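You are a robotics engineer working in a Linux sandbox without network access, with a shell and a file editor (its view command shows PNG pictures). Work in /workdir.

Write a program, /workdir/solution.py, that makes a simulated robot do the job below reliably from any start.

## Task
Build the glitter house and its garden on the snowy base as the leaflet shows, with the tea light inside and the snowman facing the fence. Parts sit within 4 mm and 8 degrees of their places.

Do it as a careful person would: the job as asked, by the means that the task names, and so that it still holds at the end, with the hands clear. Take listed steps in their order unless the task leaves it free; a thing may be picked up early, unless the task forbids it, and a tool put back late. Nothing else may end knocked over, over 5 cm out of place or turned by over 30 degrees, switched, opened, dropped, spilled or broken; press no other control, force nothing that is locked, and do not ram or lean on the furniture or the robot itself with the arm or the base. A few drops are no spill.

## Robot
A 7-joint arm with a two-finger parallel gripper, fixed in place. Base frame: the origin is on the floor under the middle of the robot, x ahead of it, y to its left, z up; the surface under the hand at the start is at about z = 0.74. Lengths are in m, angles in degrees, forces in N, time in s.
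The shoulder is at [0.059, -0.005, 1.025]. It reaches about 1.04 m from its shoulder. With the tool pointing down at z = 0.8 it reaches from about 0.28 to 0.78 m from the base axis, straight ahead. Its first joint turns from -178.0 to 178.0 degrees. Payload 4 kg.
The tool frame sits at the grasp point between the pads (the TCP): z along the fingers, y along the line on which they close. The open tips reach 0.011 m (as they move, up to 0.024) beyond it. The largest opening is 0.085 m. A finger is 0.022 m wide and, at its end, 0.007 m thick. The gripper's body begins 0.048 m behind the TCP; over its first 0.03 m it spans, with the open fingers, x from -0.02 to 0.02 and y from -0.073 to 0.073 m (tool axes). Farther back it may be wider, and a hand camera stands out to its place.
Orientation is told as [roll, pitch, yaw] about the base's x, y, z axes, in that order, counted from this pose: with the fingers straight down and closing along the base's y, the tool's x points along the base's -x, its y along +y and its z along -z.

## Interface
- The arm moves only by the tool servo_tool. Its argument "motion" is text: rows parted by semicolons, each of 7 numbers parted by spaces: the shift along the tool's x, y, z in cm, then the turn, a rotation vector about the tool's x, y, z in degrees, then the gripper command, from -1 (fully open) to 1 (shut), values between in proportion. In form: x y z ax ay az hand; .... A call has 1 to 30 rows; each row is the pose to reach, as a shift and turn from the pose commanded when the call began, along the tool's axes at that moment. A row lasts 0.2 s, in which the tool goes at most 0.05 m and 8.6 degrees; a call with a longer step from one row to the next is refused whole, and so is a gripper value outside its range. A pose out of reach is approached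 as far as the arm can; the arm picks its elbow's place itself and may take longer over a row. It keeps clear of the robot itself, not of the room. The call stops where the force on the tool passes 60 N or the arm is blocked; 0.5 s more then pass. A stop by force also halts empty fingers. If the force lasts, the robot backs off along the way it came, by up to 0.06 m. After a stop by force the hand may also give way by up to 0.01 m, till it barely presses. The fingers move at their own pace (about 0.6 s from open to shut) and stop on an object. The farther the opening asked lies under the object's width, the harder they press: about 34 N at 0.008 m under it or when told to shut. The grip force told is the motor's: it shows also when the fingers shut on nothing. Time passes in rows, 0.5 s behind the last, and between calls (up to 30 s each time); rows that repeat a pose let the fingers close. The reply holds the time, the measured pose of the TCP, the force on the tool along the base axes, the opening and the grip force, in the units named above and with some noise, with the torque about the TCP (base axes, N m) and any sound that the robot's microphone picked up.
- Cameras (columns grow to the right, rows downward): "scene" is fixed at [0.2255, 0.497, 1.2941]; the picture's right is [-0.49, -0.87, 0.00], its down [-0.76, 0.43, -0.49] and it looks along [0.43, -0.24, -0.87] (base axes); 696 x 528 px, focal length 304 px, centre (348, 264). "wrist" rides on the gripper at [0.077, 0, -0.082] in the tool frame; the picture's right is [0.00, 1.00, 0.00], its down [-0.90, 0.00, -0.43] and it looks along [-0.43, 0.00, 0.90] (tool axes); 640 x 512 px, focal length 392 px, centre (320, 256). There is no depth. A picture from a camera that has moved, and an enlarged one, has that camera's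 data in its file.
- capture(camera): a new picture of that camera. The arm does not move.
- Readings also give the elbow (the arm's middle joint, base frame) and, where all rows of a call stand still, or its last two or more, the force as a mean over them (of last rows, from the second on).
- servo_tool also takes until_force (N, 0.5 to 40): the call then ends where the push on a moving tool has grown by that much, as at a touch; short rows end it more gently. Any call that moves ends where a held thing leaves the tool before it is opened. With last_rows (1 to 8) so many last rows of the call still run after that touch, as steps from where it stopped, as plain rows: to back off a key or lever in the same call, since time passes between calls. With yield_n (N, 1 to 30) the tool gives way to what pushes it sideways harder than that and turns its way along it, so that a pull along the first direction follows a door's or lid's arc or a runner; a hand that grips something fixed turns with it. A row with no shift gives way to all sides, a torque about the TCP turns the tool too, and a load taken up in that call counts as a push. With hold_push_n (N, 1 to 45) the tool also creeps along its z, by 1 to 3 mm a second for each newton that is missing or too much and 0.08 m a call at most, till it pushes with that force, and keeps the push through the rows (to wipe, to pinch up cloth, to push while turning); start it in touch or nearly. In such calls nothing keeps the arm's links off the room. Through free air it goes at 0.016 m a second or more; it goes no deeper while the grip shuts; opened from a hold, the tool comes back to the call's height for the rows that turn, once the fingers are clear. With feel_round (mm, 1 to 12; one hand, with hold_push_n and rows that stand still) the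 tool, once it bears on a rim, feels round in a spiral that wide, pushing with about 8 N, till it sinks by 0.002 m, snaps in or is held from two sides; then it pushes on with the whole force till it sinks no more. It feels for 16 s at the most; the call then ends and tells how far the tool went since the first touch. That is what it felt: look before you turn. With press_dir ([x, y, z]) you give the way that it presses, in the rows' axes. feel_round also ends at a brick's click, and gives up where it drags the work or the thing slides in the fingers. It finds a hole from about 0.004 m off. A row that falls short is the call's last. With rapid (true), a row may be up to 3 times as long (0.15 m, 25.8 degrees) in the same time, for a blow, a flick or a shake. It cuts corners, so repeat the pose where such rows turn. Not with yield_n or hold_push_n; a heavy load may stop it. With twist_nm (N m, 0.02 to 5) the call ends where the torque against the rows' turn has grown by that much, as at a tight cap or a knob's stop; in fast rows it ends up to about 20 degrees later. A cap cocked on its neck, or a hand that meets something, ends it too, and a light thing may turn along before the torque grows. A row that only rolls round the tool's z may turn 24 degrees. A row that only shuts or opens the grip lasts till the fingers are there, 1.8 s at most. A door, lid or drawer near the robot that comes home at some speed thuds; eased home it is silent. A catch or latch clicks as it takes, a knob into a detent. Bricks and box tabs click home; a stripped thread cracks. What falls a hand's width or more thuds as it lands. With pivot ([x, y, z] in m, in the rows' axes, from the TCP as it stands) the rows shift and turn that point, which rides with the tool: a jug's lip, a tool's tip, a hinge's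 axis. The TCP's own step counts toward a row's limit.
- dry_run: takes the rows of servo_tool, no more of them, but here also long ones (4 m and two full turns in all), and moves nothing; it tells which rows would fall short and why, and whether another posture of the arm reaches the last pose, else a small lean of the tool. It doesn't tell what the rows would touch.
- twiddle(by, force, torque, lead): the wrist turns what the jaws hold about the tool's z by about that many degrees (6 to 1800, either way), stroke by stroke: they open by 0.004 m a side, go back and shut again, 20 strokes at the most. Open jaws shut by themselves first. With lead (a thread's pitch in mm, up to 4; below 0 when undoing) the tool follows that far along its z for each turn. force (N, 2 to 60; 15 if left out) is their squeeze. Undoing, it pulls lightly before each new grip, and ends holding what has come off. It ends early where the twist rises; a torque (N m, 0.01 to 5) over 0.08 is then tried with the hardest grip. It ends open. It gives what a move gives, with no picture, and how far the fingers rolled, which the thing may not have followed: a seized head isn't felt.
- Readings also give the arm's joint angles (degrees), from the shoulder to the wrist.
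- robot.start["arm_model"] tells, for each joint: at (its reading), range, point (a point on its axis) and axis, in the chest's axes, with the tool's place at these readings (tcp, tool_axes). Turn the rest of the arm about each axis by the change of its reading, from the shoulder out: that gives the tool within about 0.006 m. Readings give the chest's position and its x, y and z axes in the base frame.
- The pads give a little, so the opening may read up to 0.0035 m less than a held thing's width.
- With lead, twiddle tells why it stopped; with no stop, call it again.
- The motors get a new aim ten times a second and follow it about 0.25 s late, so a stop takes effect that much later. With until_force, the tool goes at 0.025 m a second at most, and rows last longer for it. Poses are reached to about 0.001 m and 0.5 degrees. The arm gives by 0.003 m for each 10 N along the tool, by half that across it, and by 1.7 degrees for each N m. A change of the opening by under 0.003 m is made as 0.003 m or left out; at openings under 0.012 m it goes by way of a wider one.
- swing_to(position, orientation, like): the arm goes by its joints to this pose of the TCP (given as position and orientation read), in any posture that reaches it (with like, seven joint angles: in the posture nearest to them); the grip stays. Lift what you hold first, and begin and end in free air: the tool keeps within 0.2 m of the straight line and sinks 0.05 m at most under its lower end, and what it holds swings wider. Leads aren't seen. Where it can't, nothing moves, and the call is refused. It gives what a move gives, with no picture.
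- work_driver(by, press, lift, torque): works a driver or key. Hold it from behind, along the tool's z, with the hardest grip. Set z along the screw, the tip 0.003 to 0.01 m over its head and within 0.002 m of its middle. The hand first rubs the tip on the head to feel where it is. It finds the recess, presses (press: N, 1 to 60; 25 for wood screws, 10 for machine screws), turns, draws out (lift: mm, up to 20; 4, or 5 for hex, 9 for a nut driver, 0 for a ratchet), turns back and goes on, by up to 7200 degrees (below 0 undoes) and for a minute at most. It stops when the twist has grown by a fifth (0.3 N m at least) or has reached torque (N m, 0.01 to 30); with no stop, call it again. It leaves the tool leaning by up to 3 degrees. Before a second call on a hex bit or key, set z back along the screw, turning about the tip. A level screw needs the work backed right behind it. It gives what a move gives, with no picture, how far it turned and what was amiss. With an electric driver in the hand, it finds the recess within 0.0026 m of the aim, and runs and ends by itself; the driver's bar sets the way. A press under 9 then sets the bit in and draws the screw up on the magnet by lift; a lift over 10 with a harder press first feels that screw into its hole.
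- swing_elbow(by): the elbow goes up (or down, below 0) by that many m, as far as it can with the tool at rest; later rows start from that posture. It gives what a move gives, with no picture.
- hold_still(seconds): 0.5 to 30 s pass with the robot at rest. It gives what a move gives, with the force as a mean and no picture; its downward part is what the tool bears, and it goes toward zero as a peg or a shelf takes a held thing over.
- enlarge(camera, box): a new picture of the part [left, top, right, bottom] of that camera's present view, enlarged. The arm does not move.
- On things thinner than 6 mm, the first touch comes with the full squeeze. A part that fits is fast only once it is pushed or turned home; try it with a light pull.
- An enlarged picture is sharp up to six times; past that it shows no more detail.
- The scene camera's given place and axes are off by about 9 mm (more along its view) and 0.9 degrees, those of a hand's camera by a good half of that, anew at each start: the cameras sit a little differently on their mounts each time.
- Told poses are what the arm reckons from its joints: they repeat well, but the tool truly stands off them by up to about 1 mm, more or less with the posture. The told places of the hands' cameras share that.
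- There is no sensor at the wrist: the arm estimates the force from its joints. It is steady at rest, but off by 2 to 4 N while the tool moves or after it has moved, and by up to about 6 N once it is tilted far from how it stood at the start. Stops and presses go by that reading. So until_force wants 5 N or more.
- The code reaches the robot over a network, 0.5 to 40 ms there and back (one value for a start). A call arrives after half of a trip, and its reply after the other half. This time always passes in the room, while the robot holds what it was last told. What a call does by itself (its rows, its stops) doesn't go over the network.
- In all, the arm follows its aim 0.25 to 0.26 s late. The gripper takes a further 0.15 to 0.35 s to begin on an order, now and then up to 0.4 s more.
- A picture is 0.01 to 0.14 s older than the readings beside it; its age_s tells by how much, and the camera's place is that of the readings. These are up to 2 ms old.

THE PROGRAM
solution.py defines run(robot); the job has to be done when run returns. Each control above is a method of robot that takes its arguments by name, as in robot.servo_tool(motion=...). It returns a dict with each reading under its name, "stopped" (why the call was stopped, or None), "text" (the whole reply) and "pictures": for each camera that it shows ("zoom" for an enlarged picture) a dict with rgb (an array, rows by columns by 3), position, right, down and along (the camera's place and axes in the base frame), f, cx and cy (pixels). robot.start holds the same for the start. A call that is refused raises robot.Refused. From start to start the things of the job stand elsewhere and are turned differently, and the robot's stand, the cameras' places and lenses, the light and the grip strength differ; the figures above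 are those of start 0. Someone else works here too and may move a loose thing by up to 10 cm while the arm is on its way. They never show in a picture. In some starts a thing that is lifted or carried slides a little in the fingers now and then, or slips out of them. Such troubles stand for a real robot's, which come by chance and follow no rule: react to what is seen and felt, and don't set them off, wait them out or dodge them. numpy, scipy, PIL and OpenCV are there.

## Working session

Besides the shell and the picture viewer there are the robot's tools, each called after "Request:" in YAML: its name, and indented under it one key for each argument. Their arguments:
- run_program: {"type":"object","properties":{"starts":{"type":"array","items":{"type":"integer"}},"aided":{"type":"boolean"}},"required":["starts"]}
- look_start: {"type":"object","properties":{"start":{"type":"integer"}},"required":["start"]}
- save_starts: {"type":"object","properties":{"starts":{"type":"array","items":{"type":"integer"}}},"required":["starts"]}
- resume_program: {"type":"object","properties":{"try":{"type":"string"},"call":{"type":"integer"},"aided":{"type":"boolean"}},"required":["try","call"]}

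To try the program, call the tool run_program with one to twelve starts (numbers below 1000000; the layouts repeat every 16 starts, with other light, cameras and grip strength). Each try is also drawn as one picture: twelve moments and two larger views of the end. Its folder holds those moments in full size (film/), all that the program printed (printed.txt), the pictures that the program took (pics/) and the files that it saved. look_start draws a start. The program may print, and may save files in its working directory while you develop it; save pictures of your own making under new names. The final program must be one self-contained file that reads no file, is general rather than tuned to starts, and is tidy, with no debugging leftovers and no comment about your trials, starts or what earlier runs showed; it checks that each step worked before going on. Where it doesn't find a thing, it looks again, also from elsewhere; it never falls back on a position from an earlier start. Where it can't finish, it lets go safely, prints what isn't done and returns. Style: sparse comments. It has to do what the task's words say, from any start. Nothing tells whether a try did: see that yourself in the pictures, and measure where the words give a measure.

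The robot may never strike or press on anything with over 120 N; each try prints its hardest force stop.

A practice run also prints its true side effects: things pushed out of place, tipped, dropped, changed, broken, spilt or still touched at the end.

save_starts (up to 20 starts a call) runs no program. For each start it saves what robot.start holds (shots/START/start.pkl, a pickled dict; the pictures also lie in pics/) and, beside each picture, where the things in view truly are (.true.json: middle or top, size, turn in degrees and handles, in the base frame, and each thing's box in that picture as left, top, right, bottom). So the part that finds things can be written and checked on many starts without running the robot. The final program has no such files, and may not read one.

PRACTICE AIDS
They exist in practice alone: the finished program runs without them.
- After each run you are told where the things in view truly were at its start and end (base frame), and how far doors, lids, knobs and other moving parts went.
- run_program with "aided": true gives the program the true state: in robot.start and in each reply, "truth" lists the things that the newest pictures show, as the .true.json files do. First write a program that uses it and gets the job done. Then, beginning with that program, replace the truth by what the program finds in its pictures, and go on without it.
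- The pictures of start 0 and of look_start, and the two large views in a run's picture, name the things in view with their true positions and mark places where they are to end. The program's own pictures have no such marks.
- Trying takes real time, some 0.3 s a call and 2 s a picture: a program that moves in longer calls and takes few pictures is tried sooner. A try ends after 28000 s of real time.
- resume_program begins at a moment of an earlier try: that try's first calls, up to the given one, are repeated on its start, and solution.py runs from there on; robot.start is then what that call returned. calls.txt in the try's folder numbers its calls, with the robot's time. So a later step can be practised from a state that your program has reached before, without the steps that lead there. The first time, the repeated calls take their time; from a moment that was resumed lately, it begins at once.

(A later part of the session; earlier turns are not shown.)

```bash
cd /workdir && cat src/e_bench.py src/f_plan.py
```

```text
# ---------------------------------------------------------------- what stands where

class Relief:
    """The heights over the table in 1 mm cells, widened by each of several margins."""
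    MARGINS = (1.5, 4, 8, 14)
    SIZE = 1300

    def __init__(self, bench, things):
        self.corner = bench.corner
        boards, others = np.zeros((self.SIZE,) * 2, np.float32), bench.clutter.copy()
        for thing in things:
            flat = thing.name in ('base', 'rack')
            for piece in thing.shape.pieces[:1] if flat else thing.shape.pieces:
                self.draw(boards if flat else others, piece, thing.pose)
        self.maps, done = [], 0
        for margin in self.MARGINS:
            for k in range(done, int(margin)):
                kernel = cv2.getStructuringElement(cv2.MORPH_CROSS if k % 2 else cv2.MORPH_RECT, (3, 3))
                boards, others = cv2.dilate(boards, kernel), cv2.dilate(others, kernel)
            done = int(margin)
            self.maps.append(np.maximum(np.maximum(boards, 0) + 0.4 * MM, (others + margin * MM) * (others > 0)))

    def cells(self, points):
        return np.clip(((points[:, :2] - self.corner[:2]) / MM).astype(int), 0, self.SIZE - 1)

    def draw(self, heights, piece, frame):
        cells = self.cells(apply(frame, piece.corners))
        patch = tuple(slice(a, b + 1) for a, b in zip(cells.min(0), cells.max(0)))
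        normals = piece.planes[:, :3] @ frame[:3, :3].T + 1e-9 * Z
        offsets = piece.planes[:, 3] + normals @ (self.corner - frame[:3, 3])
        z = -((np.mgrid[patch].transpose(1, 2, 0) + 0.5) * MM @ normals[:, :2].T + offsets) / normals[:, 2]
        top, bottom = z[..., normals[:, 2] > 0].min(2), z[..., normals[:, 2] < 0].max(2)
        heights[patch] = np.maximum(heights[patch], np.where(top > bottom, top, 0))

    def rise(self, points, grade=-1):
        """How far the points must go up to be clear by the margin of this grade."""
        return (self.maps[grade][tuple(self.cells(points).T)] + self.corner[2] - points[:, 2]).max()

    def crowding(self, points):
        """A cost that grows as the points come nearer to things."""
        for grade, cost in ((3, 0), (2, 0.4), (1, 1.5), (0, 5)):
            if self.rise(points, grade) <= 0:
                return cost
        return np.inf


class Bench:
    """The table and all that is known to stand on it."""
    GOOD = 0.42  # least product of fitting borders and fitting colours

    def __init__(self, base):
        self.base, self.rack, self.leaflet = Thing('base', BASE, base), None, None
        self.parts = [Thing(name, SHAPES[name], None) for name, _, _ in STEPS]
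        self.lost = set(self.parts)
        self.corner = base[:3, 3] - Relief.SIZE * MM / 2 * (X + Y)
        self.clutter = np.zeros((Relief.SIZE,) * 2, np.float32)
        self.top = None

    @property
    def level(self):
        return self.base.pose[2, 3]

    def things(self, but=()):
        known = [self.base, self.rack, self.leaflet] + [part for part in self.parts if part not in self.lost]
        return [thing for thing in known if thing is not None and thing not in but]

    def relief(self, but=()):
        self.corner[2] = self.level
        return Relief(self, self.things(but))

    def places(self, around=None, half=0.65, step=4 * MM, beyond=0.0):
        """Points on the table top, or on the base or rack where these cover it."""
        points = grid(self.base.pose[:2, 3] if around is None else around, half, step)
        points = points[(points @ self.top[:, :2].T + self.top[:, 2]).max(1) < beyond]
        points = np.c_[points, np.full(len(points), self.level)]
        for thing in filter(None, (self.base, self.rack)):
            over = abs(apply(inverse(thing.pose), points))[:, :2] < thing.shape.corners.max(0)[:2]
            points[over.all(1), 2] = self.level + BOARD
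        return points

    def map_top(self, views):
        """Outlines the table by its green."""
        points = grid(self.base.pose[:2, 3], 0.65, 5 * MM)
        points, side = np.c_[points, np.full(len(points), self.level)], round(len(points) ** 0.5)
        green = np.max([sample(colour_map(view, 'table'), view.project(points)) for view in views], axis=0)
        green = ndimage.binary_opening(green.reshape(side, side) > 0.6, iterations=3).ravel()
        self.top = ConvexHull(np.vstack([points[green], self.base.cloud])[:, :2]).equations

    def map_clutter(self, views):
        """Marks the room that no picture shows to be free, where unknown things stand."""
        masks = []
        for view in views:
            strange = (colour_map(view, 'table') < 0.1) * view.without(self.things(), 4)
            strange = cv2.morphologyEx(strange.astype(np.float32), cv2.MORPH_OPEN, np.ones((3, 3)))
            masks.append(np.dstack([strange, (1 - strange) * view.without([], 6)]))
        places = self.places(step=3 * MM, beyond=-8 * MM)
        cells = np.clip(((places - self.corner)[:, :2] / MM).astype(int), 0, Relief.SIZE - 1)
        self.clutter[:] = 0
        for height in np.arange(5, 120, 10) * MM:
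            strange, free = sum(sample(mask, view.project(places + height * Z)) for view, mask in zip(views, masks)).T
            filled = (strange > 0.9) & (free < 0.1)
            places, cells = places[filled], cells[filled]
            self.clutter[tuple(cells.T)] = height + 5 * MM
        self.clutter = cv2.erode(cv2.dilate(self.clutter, np.ones((15, 15))), np.ones((13, 13)))

    def match(self, thing, views, play, reaches=(5, 3, 2, 1.5), about=None, but=()):
        others = self.things(but)
        play = np.multiply(play, (1, 1, 1, 1, 1, thing.shape.folds < 24 or thing.tilt > 20))
        return fit(thing, views, others, play, reaches, about) * agreement(thing, views, others)

    def confirm(self, thing, views, play, **options):
        """Corrects a thing's pose if it is seen about where it was."""
        before = thing.local
        seen = self.match(thing, views, play, **options) >= self.GOOD
        if not seen:
            thing.local = before
        return seen

    def best(self, thing, views, guesses, play, reaches, but=()):
        """The best match that comes of any guess, and its pose."""
        trials = [Thing(thing.name, thing.shape, guess) for guess in guesses]
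        return max([(self.match(trial, views, play, reaches, but=[thing, *but]), trial.pose) for trial in trials],
                   key=lambda pair: pair[0], default=(0, None))

    def find_leaflet(self, views):
        """Finds the leaflet that stands behind the base; without it, it counts as clutter."""
        places = self.places(half=0.36, step=12 * MM, beyond=0.1) * (1, 1, 0) + self.level * Z
        guesses = hunt(LEAFLET, views, [view.free for view in views], places, attitudes(LEAFLET), 4, demand=0.3)
        trials = [Thing('leaflet', LEAFLET, guess) for guess in guesses]
        trials = [trial for trial in trials if fit(trial, views, [], (50, 50, 0, 0, 0, 8), (20, 50, 30, 14, 8, 5, 3)) > 0.3]
        self.leaflet = max(trials, key=lambda trial: agreement(trial, views, []), default=None)

    def racked(self):
        return [part for part in self.parts if part.holder is self.rack is not None and part not in self.lost]

    def find_rack(self, views, places=None):
        """Finds the rack together with its panels: among `places`, or else where it was."""
        if self.rack is None:
            load = list(zip(RACKED, RACK_SLOTS))
        else:
            load = [(part.name, part.local) for part in self.racked()]
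        shape = Shape(RACK.pieces + [Piece(piece.colour, apply(slot, piece.corners) / MM)
                                     for name, slot in load for piece in SHAPES[name].pieces], spacing=5)
        but = [self.rack] + self.racked()
        if places is None:
            guesses, reaches = [self.rack.pose], (5, 3, 2)
        else:
            masks = [view.without(self.things(but)) for view in views]
            places = np.c_[places[:, :2], np.full(len(places), self.level)]
            guesses, reaches = hunt(shape, views, masks, places, attitudes(shape), 3), (10, 6, 4, 3)
        likely, frame = self.best(Thing('rack', shape, None), views, guesses, (8, 8, 0, 0, 0, 4), reaches, but)
        if likely < self.GOOD:
            return False
        if self.rack is None:
            self.rack = Thing('rack', RACK, frame)
            for name, slot in load[::-1]:
                part = next(part for part in self.parts if part.name == name and part in self.lost)
                part.put(frame @ slot, self.rack)
                self.lost.remove(part)
        self.rack.put(frame)
        return True

    def slots(self, but):
        """The empty slots of the rack and of the base, each with its holder."""
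        slots = [(slot, self.rack) for slot in RACK_SLOTS if self.rack]
        slots += [(seat_of(name, socket), self.base) for name, socket, _ in STEPS if SHAPES[name].panel]
        taken = [part.pose[:3, 3] for part in self.parts if part not in self.lost and part is not but]
        return [(slot, holder) for slot, holder in slots
                if all(norm((holder.pose @ slot)[:3, 3] - place) > 0.015 for place in taken)]

    def find(self, part, views, places, fallen=True, least=GOOD):
        """Looks for a part among `places`, standing or lying."""
        shape = part.shape
        masks = [view.without(self.things([part, self.base, self.rack]), 1) for view in views]
        if shape.panel:
            guesses = [Thing(part.name, shape, slot, holder) for slot, holder in self.slots(part)]
            guesses = [guess.pose for guess in guesses if agreement(guess, views, self.things([part])) > 0.5]
        else:
            guesses = hunt(shape, views, masks, places, attitudes(shape), 4)
        likely, frame = self.best(part, views, guesses, (5, 5, 0, 0, 0, 10), (6, 4, 3, 2))
        if fallen and likely < 0.7:
            guesses = hunt(shape, views, masks, places, attitudes(shape, fallen=True), 6)
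            lying = self.best(part, views, guesses, (5, 5, 4, 10, 10, 10), (8, 6, 4, 3, 2, 2))
            likely, frame = lying if lying[0] > likely + 0.05 else (likely, frame)
        if likely >= least:
            part.put(frame)
            self.lost.discard(part)
        return likely >= least


def turn_to_nose(snowman, views):
    """Turns the snowman's model so that its nose lies on orange; says whether the nose was seen."""
    nose = snowman.shape.pieces[-1].skin(0.7 * MM)[0]
    frames = [snowman.pose @ spin(yaw) for yaw in range(0, 360, 6)]
    scores = np.zeros(len(frames))
    for view in views:
        for k, frame in enumerate(frames):
            places = apply(frame, nose)
            seen = cast(view.eye, unit(places - view.eye), [Thing('', snowman.shape, frame)] + view.hand)[2] == 'carrot'
            red, green, blue = (sample(view.rgb, view.project(places[seen])) * view.camera.gain * (1.12, 1, 1.1)).T
            scores[k] += np.clip(np.minimum((red - green) / 15, (green - blue) / 20), 0, 1).sum() / len(nose)
    if scores.max() > 0.15:
        snowman.put(frames[scores.argmax()], snowman.holder)
    return scores.max() > 0.15


# ---------------------------------------------------------------- choosing grips and ways

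class Planner:
    def __init__(self, arm, bench):
        self.arm, self.bench = arm, bench

    def strain(self, tool, opening, relief):
        """The cost of having the hand at a pose: for its lean, reach, last joint and room."""
        lean, slack = angle(tool[:3, 2], -Z), self.arm.slack(shifted(tool, 0.09 * Z))
        inner = norm((self.arm.wrist(tool) - self.arm.shoulder)[:2])
        if lean > 72 or slack < 0.01 or inner < 0.2:
            return np.inf
        cost = (lean / 25) ** 1.5 + max(0.03 - slack, 0) * 40 + max(0.3 - inner, 0) * 20
        cost += max(abs(self.arm.winding(tool) + 180) - 155, 0) / 40
        return cost + relief.crowding(apply(tool, hand_cloud(round(opening / MM))))

    def best_goal(self, part, local, opening, goals, relief):
        """The cheapest of the goals for a part that sits so in the hand: (cost, index)."""
        back = inverse(local)
        return min((self.strain(goal @ back, opening, relief) + extra, k) for k, (goal, extra) in enumerate(goals))

    def grasp(self, part, goals, shunned):
        """The best hold for taking a part to one of the goals, and the part's turn for it; or None."""
        relief, options = self.bench.relief([part]), []
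        if part.shape.folds == 24 and part.tilt > 15:
            axis = part.pose[:3, 2]
            level = unit(np.cross(Z, axis))
            part.put(pose(part.pose[:3, 3], np.c_[np.cross(level, axis), level, axis]), part.holder)
        for k, twin in enumerate(part.shape.twins(np.eye(4)) if part.shape.folds == 24 else [np.eye(4)]):
            for hold in holds(part.shape):
                tool = part.pose @ twin @ hold.tool
                if abs(tool[2, 1]) < 0.2 and tool[2, 2] < -0.3:
                    extra = 10 * abs(tool[2, 1]) + sum(1.5 for other in shunned if gap(other, tool)[1] < 12)
                    least = sum((angle(frame[:3, 2], -Z) / 25) ** 1.5 for frame in (tool, goals[0][0] @ hold.tool))
                    options.append((hold.cost + extra + least, hold.cost + extra, hold, twin, tool))
        best, choice, placing = np.inf, None, {}
        for least, cost, hold, twin, tool in sorted(options, key=lambda option: option[0]):
            if least >= best:
                break
            cost += self.strain(tool, hold.opening, relief)
            if cost < best:
                if hold not in placing:
                    placing[hold] = self.best_goal(part, inverse(hold.tool), hold.opening, goals, relief)
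                there, k = placing[hold]
                cost += there + abs(self.arm.winding(goals[k][0] @ hold.tool) - self.arm.winding(tool)) / 600
                if cost < best:
                    best, choice = cost, (hold, twin)
        return choice

    def stopovers(self, part):
        """Free places where a part can be stood up, to be gripped afresh."""
        if part.shape.panel:
            return [(twin, 0) for slot, holder in self.bench.slots(part)
                    for twin in (holder.pose @ slot, holder.pose @ slot @ spin(180))]
        relief, goals = self.bench.relief([part]), []
        room = np.c_[np.vstack([circle(r, 16) for r in np.linspace(0, part.shape.radius + 0.01, 4)]), np.full(64, 0.002)]
        places = [place for place in self.bench.places(step=0.03, beyond=-0.05)
                  if place[2] == self.bench.level and relief.rise(place + room) < 0]
        ease = [abs(norm((place - self.arm.shoulder)[:2]) - 0.56) * 10 + norm(place - part.middle) * 3 for place in places]
        for k in np.argsort(ease)[:5]:
            goals += [(spin(yaw, places[k]), ease[k]) for yaw in range(0, 360, 30)]
        return goals

    def route(self, goal, load, relief):
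        """Up, over and down to the goal, at the lowest height that keeps hand and load clear."""
        arm = self.arm
        points = hand_cloud(round(max(arm.opening, arm.asked) / MM))
        if load is not None:
            points = np.vstack([points, apply(load.local, load.shape.cloud)])
        start, goal = arm.pose, arm.within_reach(goal, 0.008)
        lowest = min(start[2, 3], goal[2, 3])
        middle = (start[:3, 3] + goal[:3, 3]) / 2
        detours = [None] + [middle + unit((arm.shoulder - middle) * (1, 1, 0)) * by for by in (0.08, 0.16)]
        routes = []
        for detour in detours:
            over = arm.line(start, goal, 0.02, unwind=True)
            if detour is not None:
                bulge = np.sin(np.linspace(0, np.pi, len(over) + 1))[1:]
                over = [shifted(p, (detour - middle) * b) for p, b in zip(over, bulge)]
            height = lowest
            for _ in range(6):
                raised = [arm.within_reach(shifted(p, max(height - p[2, 3], 0) * Z), 0.008) for p in [start] + over]
                needed = max(p[2, 3] + rise for p in raised if (rise := relief.rise(apply(p, points))) > 0) \
                    if any(relief.rise(apply(p, points)) > 0 for p in raised) else None
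                if needed is None:
                    routes.append((height + 0.03 * len(routes), raised))
                    break
                height = max(needed, height) + 3 * MM
            if routes and height < self.bench.level + 0.2:
                break
        if not routes:
            raise Setback('no clear way')
        raised = min(routes, key=lambda route: route[0])[1]
        return (arm.line(start, raised[0], 0.015) + raised + raised[-1:] + arm.line(raised[-1], goal, 0.02))
```

```bash
cd /workdir && cat src/g_job.py dev/hook.py dev/build.sh
```

```text
# ---------------------------------------------------------------- the job

class Builder:
    def __init__(self, robot):
        self.robot, self.arm, self.camera = robot, Arm(robot), Camera()
        self.bench = self.planner = self.load = None
        self.survey_views = []

    # ---- looking

    def look(self):
        picture = self.robot.capture(camera='wrist')['pictures']['wrist']
        return View(picture, self.camera, self.arm.pose, self.arm.opening)

    def look_high(self, tool):
        """A picture from high above the table, where nothing stands in the way."""
        self.arm.follow([self.arm.within_reach(p) for p in self.arm.line(self.arm.pose, tool, 0.04, unwind=True)])
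        return self.look()

    def look_at(self, place, turned, distance, pitch=10):
        """A picture of a place, with the hand turned so far against the arm's plane."""
        tool = self.arm.within_reach(view_pose(place, self.arm.bearing(place) + turned, pitch, distance))
        self.travel(self.clear_of(tool))
        return self.look()

    def sweep(self, bearing, level, turns, radius=0.58):
        for by in turns:
            place = np.r_[self.arm.shoulder[:2], level] + turn(Z, bearing + by) @ X * radius
            yield self.look_high(view_pose(place, bearing + by - 15, 10, 0.42))

    def find_base(self):
        """Finds the base in the room camera's picture, or else by sweeping the hand camera round."""
        arm, level = self.arm, TABLE_GUESS
        scene = View(self.robot.start['pictures']['scene'], Camera())
        hints = [frame[:3, 3] for frame, likely in spot_base(scene, level, (0.2, 0), 0.8) if likely > 0.55]
        hints += [np.r_[arm.shoulder[:2], level] + turn(Z, by) @ X * 0.56 for by in (45, 20, -5, -30, -55, -80, 70, 95)]
        for place in hints:
            try:
                arm.swing(arm.within_reach(view_pose(place, arm.bearing(place) - 25, 12, 0.38)))
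            except self.robot.Refused:
                continue
            view = self.look()
            frame, likely = spot_base(view, level, place, 0.2)[0]
            if likely > 0.45:
                frame, share = fit_base([view], frame, (9, 7, 5, 4, 3), calibrate=True, stiff=0.3)
                if share > 0.4:
                    return frame, view
        raise Setback('the base was not found')

    def calibrate(self, views, reaches):
        self.bench.base.local, share = fit_base(views, self.bench.base.pose, reaches, calibrate=True)
        for view in views:
            view.refresh()
        return share

    def survey(self):
        frame, view = self.find_base()
        bench = self.bench = Bench(frame)
        self.planner = Planner(self.arm, bench)
        bearing = self.arm.bearing(frame[:3, 3])
        views = [view, *self.sweep(bearing, bench.level, (30, 10, -12, -34, -54))]
        balance(views)
        self.calibrate(views, (9, 7, 5, 4, 3, 2))
        bench.map_top(views)
        bench.find_leaflet(views)
        bench.map_clutter(views)
        middle = bench.base.pose[:3, 3] + BOARD * Z
        views += [self.look_at(middle, turned, distance, pitch)
                  for turned, distance, pitch in ((-190, 0.27, 18), (-100, 0.24, 8), (-20, 0.24, -12))]
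        if self.calibrate(views, (5, 4, 3, 2, 2)) < 0.5:
            raise Setback('the hand camera could not be calibrated on the base')
        for radius in (0.42, 0.72, None):
            if bench.rack is None:
                bench.find_rack(views, bench.places(step=0.01))
            places = bench.places()
            for part in sorted(bench.lost, key=lambda part: (-part.shape.radius, part.name)):
                if not part.shape.panel:
                    bench.find(part, views, places, fallen=False, least=0.28)
            if not bench.lost or radius is None:
                break
            self.travel(shifted(self.arm.pose, 0.15 * Z))
            views += self.sweep(bearing, bench.level, (45, 20, -5, -30, -55, -75), radius)
            bench.map_top(views)
        bench.map_clutter(views)
        turn_to_nose(next(part for part in bench.parts if part.name == 'snowman'), views)

    def recheck_base(self, view):
        """Refits the base in a picture; says whether it is where it was."""
        bench = self.bench
        frame, share = fit_base([view], bench.base.pose, (4, 3, 2, 2), bench.things([bench.base]), stiff=0.3)
        if share > 0.45:
            bench.base.put(frame)
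        return share > 0.45

    def refind_base(self):
        bench = self.bench
        for turned in (-25, -90, -160):
            view = self.look_at(bench.base.pose[:3, 3], turned, 0.36)
            for frame, _ in spot_base(view, bench.level, bench.base.pose[:2, 3], 0.25):
                before = bench.base.pose
                bench.base.put(frame)
                bench.base.put(fit_base([view], frame, (8, 6, 4), bench.things([bench.base]), stiff=0.1)[0])
                if self.recheck_base(view):
                    return
                bench.base.put(before)
        raise Setback('the base was not found again')

    def search(self, part, views):
        """Looks for a part that is not where it was: first close by, then all over the table."""
        bench = self.bench
        racked = part in bench.racked()
        around = self.arm.pose[:3, 3] if part.local is None else part.middle
        around = np.r_[around[:2], bench.level]
        if not racked:
            part.holder, part.local = None, None if part.local is None else part.pose
            bench.lost.add(part)
        for turned in (-30, -120, -210):
            views = views + [self.look_at(around, turned, 0.3)]
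            if len(views) < 2:
                continue
            if racked and bench.find_rack(views, bench.places(bench.rack.pose[:2, 3], 0.13, 6 * MM)):
                racked = False
                if bench.confirm(part, views, (1, 1, 0, 0, 0, 1)):
                    return
            if not racked and bench.find(part, views, bench.places(around, 0.16)):
                return
        self.travel(shifted(self.arm.pose, 0.1 * Z))
        views = list(self.sweep(self.arm.bearing(bench.base.pose[:3, 3]), bench.level, (35, 15, -5, -25, -45, -65)))
        if not bench.find(part, views, bench.places(step=5 * MM), least=0.3):
            raise Setback('it was not found')

    def recheck(self, part, view):
        """Refits a part, and the rack or base that holds it; says whether it is about where it was."""
        bench = self.bench
        if part in bench.racked():
            return bench.find_rack([view]) and bench.confirm(part, [view], (0.7, 0.7, 0, 0, 0, 0.7))
        if part.tilt < 1:
            return bench.confirm(part, [view], (4, 4, 0, 0, 0, 6))
        return bench.confirm(part, [view], (4, 4, 0.7, 3, 3, 6))

    # ---- moving

    def points(self):
        hand = hand_cloud(round(max(self.arm.opening, self.arm.asked) / MM))
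        return hand if self.load is None else np.vstack([hand, apply(self.load.local, self.load.shape.cloud)])

    def clear_of(self, tool):
        """The pose raised as far as needed to be well clear of everything."""
        return shifted(tool, max(self.bench.relief([self.load]).rise(apply(tool, self.points())) + MM, 0) * Z)

    def go(self, poses, **options):
        """Follows poses; a stop is a setback unless it was asked for."""
        stopped = self.arm.follow(poses, **options)
        if self.load is not None and (self.arm.opening < self.load_width - 6 * MM or 'left the tool' in (stopped or '')):
            part, self.load = self.load, None
            part.put(part.pose)
            self.bench.lost.add(part)
            raise Setback('it slipped out of the fingers')
        if stopped and 'until_force' not in options:
            raise Setback(stopped)
        return stopped

    def travel(self, goal):
        self.go(self.planner.route(goal, self.load, self.bench.relief([self.load])))

    def shift(self, goal, step, **options):
        return self.go(self.arm.line(self.arm.pose, goal, step), **options)

    # ---- picking

    def approach(self, part, goals, shunned):
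        """Brings the open hand over the part and makes sure of its pose; returns the hold and the part's turn."""
        for _ in range(5):
            choice = self.planner.grasp(part, goals, shunned)
            if choice is None:
                return None
            hold, twin = choice
            before = part.pose
            self.arm.asked = hold.opening
            self.travel(self.clear_of(before @ twin @ hold.tool))
            view = self.look()
            if not self.recheck(part, view):
                self.search(part, [view])
            elif part.name == 'snowman' and part.tilt < 20:
                self.find_face(part, [view])
            distance, degrees = gap(before, part.pose)
            if distance < 4 * MM and degrees < 7 and norm(self.arm.pose[:2, 3] - view.hand[0].pose[:2, 3]) < MM:
                return choice
        raise Setback('it does not stay put')

    def find_face(self, snowman, views):
        for turned in (-90, -210, -330, None):
            before = snowman.pose
            if turn_to_nose(snowman, views):
                self.bench.confirm(snowman, views, (1, 1, 0, 0, 0, 5))
                if gap(before, snowman.pose)[1] < 7:
                    snowman.put(before)
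                return
            if turned is not None:
                views.append(self.look_at(snowman.middle, turned, 0.2, 18))
        raise Setback('its nose was not seen')

    def close_on(self, part, width):
        """Closes the fingers: firmly on rigid parts, by feel on the trees."""
        arm = self.arm
        if not part.shape.soft:
            arm.fingers(max(width - 5 * MM, 0))
            return arm.squeeze > 8 and -4 * MM < arm.opening - width < 2.5 * MM and arm.opening > 0.5 * MM
        asked = width - 2 * MM
        for _ in range(5):
            arm.fingers(asked)
            if arm.squeeze > 5.5:
                return True
            arm.fingers(asked + 5 * MM)
            asked -= np.clip((8 - arm.squeeze) / 4, 0.7, 1.8) * MM
        return False

    def pick(self, part, hold, twin):
        arm = self.arm
        tool = part.pose @ twin @ hold.tool
        self.shift(pose(np.r_[tool[:2, 3], arm.pose[2, 3]], tool[:3, :3]), 0.01)
        if self.shift(tool, 8 * MM, until_force=8) and arm.pose[2, 3] > tool[2, 3] + 2 * MM:
            raise Setback('the fingers met something on the way down')
        arm.settle(tool)
        if not self.bench.confirm(part, [self.look()], (2, 2, 0, 0, 0, 1)):
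            raise Setback('it is not between the fingers')
        tool = part.pose @ twin @ hold.tool
        if gap(tool, arm.pose)[0] > 0.7 * MM:
            arm.settle(tool)
        if not self.close_on(part, hold.grip.width):
            raise Setback('the fingers did not get hold of it')
        along = apply(inverse(arm.pose), tool[:3, 3]) * (1, 0, 1)
        part.holder, part.local = arm, pose(along) @ inverse(hold.tool)
        self.load, self.load_width, self.hold = part, min(arm.opening, hold.grip.width), hold
        self.shift(shifted(arm.pose, 0.016 * Z), 4 * MM)

    # ---- placing

    def measure_load(self, view):
        """Finds how the part sits in the fingers, in case it has slid or turned."""
        part, tool = self.load, self.arm.pose
        across = unit(np.cross(tool[:3, 1], Z))
        about = pose(apply(part.pose, self.hold.grip.centre), np.c_[across, tool[:3, 1], np.cross(across, tool[:3, 1])])
        turning = 3 if part.name == 'snowman' else 0.5
        play, start, results = (0.7, 0.3, 3, 0.5, 3, turning), part.pose, []
        guesses = [(0, 0)] + [(down, swung) for down in (0, 6, 12) for swung in (0, -10, 10, -25, 25, -45, 45)][1:]
        for down, swung in guesses:
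            part.put(shifted(about, -down * MM * Z) @ pose(rot=turn(Y, swung)) @ inverse(about) @ start, self.arm)
            likely = self.bench.match(part, [view], play, about=about) - (down + abs(swung)) / 1000
            results.append((likely, part.local))
            if likely > 0.62:
                break
        likely, part.local = max(results, key=lambda result: result[0])
        if likely < 0.3:
            part.put(start, self.arm)

    def aim(self, goals):
        """The best goal for the part as it now sits in the hand."""
        relief = self.bench.relief([self.load])
        cost, k = self.planner.best_goal(self.load, self.load.local, self.hold.opening - 3 * MM, goals, relief)
        return k if cost < np.inf else None

    def lower(self, goal):
        """Lowers the part by feel; returns how far above the goal it stopped."""
        part = self.load
        tool = goal @ inverse(part.local)
        self.arm.settle(shifted(tool, (DEPTH + 3 * MM) * Z))
        self.shift(shifted(tool, -0.7 * MM * Z), 1.5 * MM, until_force=6 if part.shape.soft else 8)
        return self.arm.pose[2, 3] - tool[2, 3]

    def put_in(self, make_goals, side):
        """Carries the part to its goal and lowers it in."""
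        arm, part = self.arm, self.load
        k = self.aim(make_goals())
        if k is None:
            raise Setback('there is no room for the hand')

        def goal():
            return make_goals()[k][0]

        def above(height):
            return shifted(goal() @ inverse(part.local), height * Z + side)

        for _ in range(3):
            self.travel(self.clear_of(above(DEPTH + 0.012)))
            view = self.look()
            if self.recheck_base(view):
                break
            self.refind_base()
        self.measure_load(view)
        if arm.pose[2, 3] > above(DEPTH + 0.022)[2, 3] or gap(arm.pose, above(0))[1] > 3:
            self.shift(above(arm.pose[2, 3] - above(0)[2, 3]), 0.01)
            if self.shift(above(DEPTH + 0.008), 8 * MM, until_force=8):
                self.shift(shifted(arm.pose, 0.008 * Z), 4 * MM)
            view = self.look()
            self.recheck_base(view)
            self.measure_load(view)
        for attempt, (along, across) in enumerate([(0, 0), (0, 0), (2, 0), (-2, 0), (4, 0), (-4, 0), (0, 1.5), (0, -1.5)]):
            if attempt == 1:
                self.shift(shifted(arm.pose, 0.01 * Z), 4 * MM)
                view = self.look()
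                self.recheck_base(view)
                self.measure_load(view)
            y = arm.pose[:3, 1]
            if self.lower(shifted(goal(), (np.cross(y, Z) * along + y * across) * MM)) < 4.5 * MM:
                return goal()
            self.shift(shifted(arm.pose, 5 * MM * Z), 4 * MM)
        raise Setback('it does not go in')

    def let_go(self):
        part, self.load = self.load, None
        part.put(part.pose)
        self.arm.fingers(self.hold.opening - 3 * MM)
        self.shift(self.arm.within_reach(self.clear_of(self.arm.pose), 0.008), 0.012)

    def sits(self, part, seat, views):
        """Whether the pictures show the part in its seat."""
        bench, goal = self.bench, self.bench.base.pose @ seat
        if not bench.confirm(part, views, (1.5, 1.5, 4, 3, 3, 3)):
            return False
        distance, degrees = part.off(goal)
        if distance > 3 * MM or degrees > 6:
            return False
        part.put(min(part.shape.twins(goal), key=lambda twin: gap(twin, part.pose)[1]), bench.base)
        return True

    def install(self, part, seat, side, shunned):
        """Takes one part to its seat, by way of a stopover if no hold serves both ends."""
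        bench = self.bench
        if part in bench.lost:
            self.search(part, [])

        def seats():
            return [(twin, 0) for twin in part.shape.twins(bench.base.pose @ seat)]

        make_goals = seats
        choice = self.approach(part, seats(), shunned)
        if choice is None:
            stopovers, side = self.planner.stopovers(part), (0, 0)
            choice = stopovers and self.approach(part, stopovers, shunned)
            make_goals = stopovers.copy
        if not choice:
            raise Setback('the hand has no room or reach to take it')
        hold, twin = choice
        shunned.append(part.pose @ twin @ hold.tool)
        self.pick(part, hold, twin)
        goal = self.put_in(make_goals, bench.base.pose[:3, :2] @ side * MM)
        self.let_go()
        part.put(goal)
        view = self.look()
        if make_goals is not seats:
            return False
        self.recheck_base(view)
        return self.sits(part, seat, [view])

    def put_down(self):
        """Frees the hand after a setback."""
        if self.load is not None:
            goals = self.planner.stopovers(self.load)
            try:
                self.put_in(goals.copy, np.zeros(3))
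            except Setback:
                pass
        if self.load is not None:
            self.let_go()
        else:
            self.arm.fingers(max(self.arm.opening + 8 * MM, self.arm.asked))

    def build(self):
        self.survey()
        undone = []
        for part, (name, socket, side) in zip(self.bench.parts, STEPS):
            shunned = []
            for _ in range(6):
                try:
                    if self.install(part, seat_of(name, socket), side, shunned):
                        break
                except Setback as setback:
                    print(f'{name}: {setback}')
                    self.put_down()
            else:
                undone.append(name)
        self.travel(shifted(self.arm.pose, 0.1 * Z))
        return undone


def run(robot):
    try:
        undone = Builder(robot).build()
    except Setback as setback:
        undone = [f'everything ({setback})']
    print('Not in place: ' + ', '.join(undone) if undone else 'The house and its garden are built.')


# ======== development overlay (not part of the final program)
import time as _time, pickle as _pickle
_NAMES={'battery tea light':'tea light','picket fence':'fence','snowman figure':'snowman','model lamp post':'lamp post','tiny present':'present','red roof':'roof','snowy base':'base','wall stand':'rack'}
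_LOG=open('dev.txt','w'); _VIEWS=[]
def _p(*a): print(*a,file=_LOG,flush=True)
def _f(v,n=1): return '['+' '.join(f'{x:.{n}f}' for x in np.ravel(v))+']'
class _Robot:
    def __init__(s,r): s.r=r; s.start=r.start; s.Refused=r.Refused; s.n=0; s.truth=r.start.get('truth',[]); s.t=0
    def __getattr__(s,k):
        f=getattr(s.r,k)
        def g(**a):
            s.n+=1; o=f(**a); s.truth=o.get('truth',s.truth); s.t=o.get('time',s.t)
            if o.get('stopped'): _p(f'      #{s.n} stop: {o["stopped"][:70]} F',_f(o.get('contact_force',0)))
            if 'sound' in o and o['sound']: _p(f'      #{s.n} sound',o['sound'])
            return o
        return g
def _err(b,t):
    c=[u for u in b.robot.truth if _NAMES.get(u['name'],u['name'])==t.name]
    if not c or t.local is None: return '-'
    m=apply(t.pose,t.shape.middle*(0,0,1)); u=min(c,key=lambda u:norm(u['centre']-m))
    k=360/t.shape.folds
    return _f((m-u['centre'])*1000)+f" yaw {0 if k==15 else (yaw_of(t.pose)-u['yaw']+k/2)%k-k/2:.1f} tilt {t.tilt:.1f}/{u.get('tilt')}"
def _wrap(cls,name,after):
    f=getattr(cls,name)
    def g(self,*a,**k):
        t=_time.process_time()
        try: o=f(self,*a,**k)
        except Setback as e: _p(f'   !{name}: {e}'); raise
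        after(self,o,_time.process_time()-t,*a); return o
    setattr(cls,name,g)
_B=[]
def _look(s,o,t): _VIEWS.append((s.robot.n,o.hand[0].pose,s.arm.opening,[(x.name,x.pose) for x in s.bench.things()] if s.bench else [],s.robot.truth))
_wrap(Builder,'look',_look)
_wrap(Builder,'survey',lambda s,o,t:_p(f'survey #{s.robot.n} {t:.0f}s mount',_f(s.camera.mount[:3,3]*1000),'lost',[p.name for p in s.bench.lost],'leaflet',s.bench.leaflet is not None))
_wrap(Builder,'calibrate',lambda s,o,t,*a:_p(f'calib {o:.2f}',_err(s,s.bench.base)))
_wrap(Builder,'approach',lambda s,o,t,part,*a:_p(f'{part.name} #{s.robot.n} t={s.robot.t:.0f} cpu {t:.1f}',o and f'lean {angle((part.pose@o[1]@o[0].tool)[:3,2],-Z):.0f} wind {s.arm.winding(s.arm.pose):.0f} grip {_f(o[0].grip.centre*1000,0)} cost {o[0].cost:.1f}',_err(s,part)))
_wrap(Builder,'close_on',lambda s,o,t,part,w:_p(f'   close {o} {s.arm.opening*1000:.1f}/{w*1000:.1f} {s.arm.squeeze}N',_err(s,part)))
_wrap(Builder,'recheck_base',lambda s,o,t,*a:o or _p('   base?',o,_err(s,s.bench.base)))
_wrap(Builder,'lower',lambda s,o,t,*a:_p(f'   lower #{s.robot.n} {o*1000:.1f} F',_f(s.arm.reply['contact_force'])))
_wrap(Builder,'sits',lambda s,o,t,part,*a:_p(f'   sits {o} q {_Q[0]:.2f}',_err(s,part)))
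_wrap(Builder,'search',lambda s,o,t,part,*a:_p(f'   search #{s.robot.n} cpu {t:.0f} q {_Q[0]:.2f}',_err(s,part)))
_Q=[0]
_wrap(Bench,'match',lambda s,o,t,*a:_Q.__setitem__(0,o))
_wrap(Bench,'confirm',lambda s,o,t,th,*a:o or _p(f'   confirm fails {th.name} {_Q[0]:.2f}'))
_ml=Builder.measure_load
def _measure(s,view,*a,**k):
    b=s.load.pose; _ml(s,view,*a,**k); y=s.arm.pose[:3,1]; R=np.c_[unit(np.cross(y,Z)),y,Z]
    _p(f'   load #{s.robot.n} q {_Q[0]:.2f} moved',_f((s.load.pose[:3,3]-b[:3,3])@R*1000),_f(rotvec(s.load.pose[:3,:3]@b[:3,:3].T)@R),'err',_err(s,s.load),'base',_err(s,s.bench.base)[:-12])
Builder.measure_load=_measure
_run=run
def run(robot):
    r=_Robot(robot); t=_time.time(); i=Builder.__init__
    def init(s,x): i(s,x); _B.append(s)
    Builder.__init__=init
    try: _run(r)
    finally:
        _p(f'end #{r.n} sim {r.t:.0f}s real {_time.time()-t:.0f}s cpu {_time.process_time():.0f}s')
        b=_B[0]; _pickle.dump((_VIEWS,b.camera.mount,b.camera.gain),open('views.pkl','wb'))
#!/bin/sh
# build.sh -> build/sol.py and solution.py with dev overlay; build.sh final -> clean solution.py
cd /workdir; cat src/*.py > build/sol.py
if [ "$1" = final ]; then cp build/sol.py solution.py; else cat build/sol.py dev/hook.py $1 > solution.py; fi
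python3 -m py_compile solution.py
```

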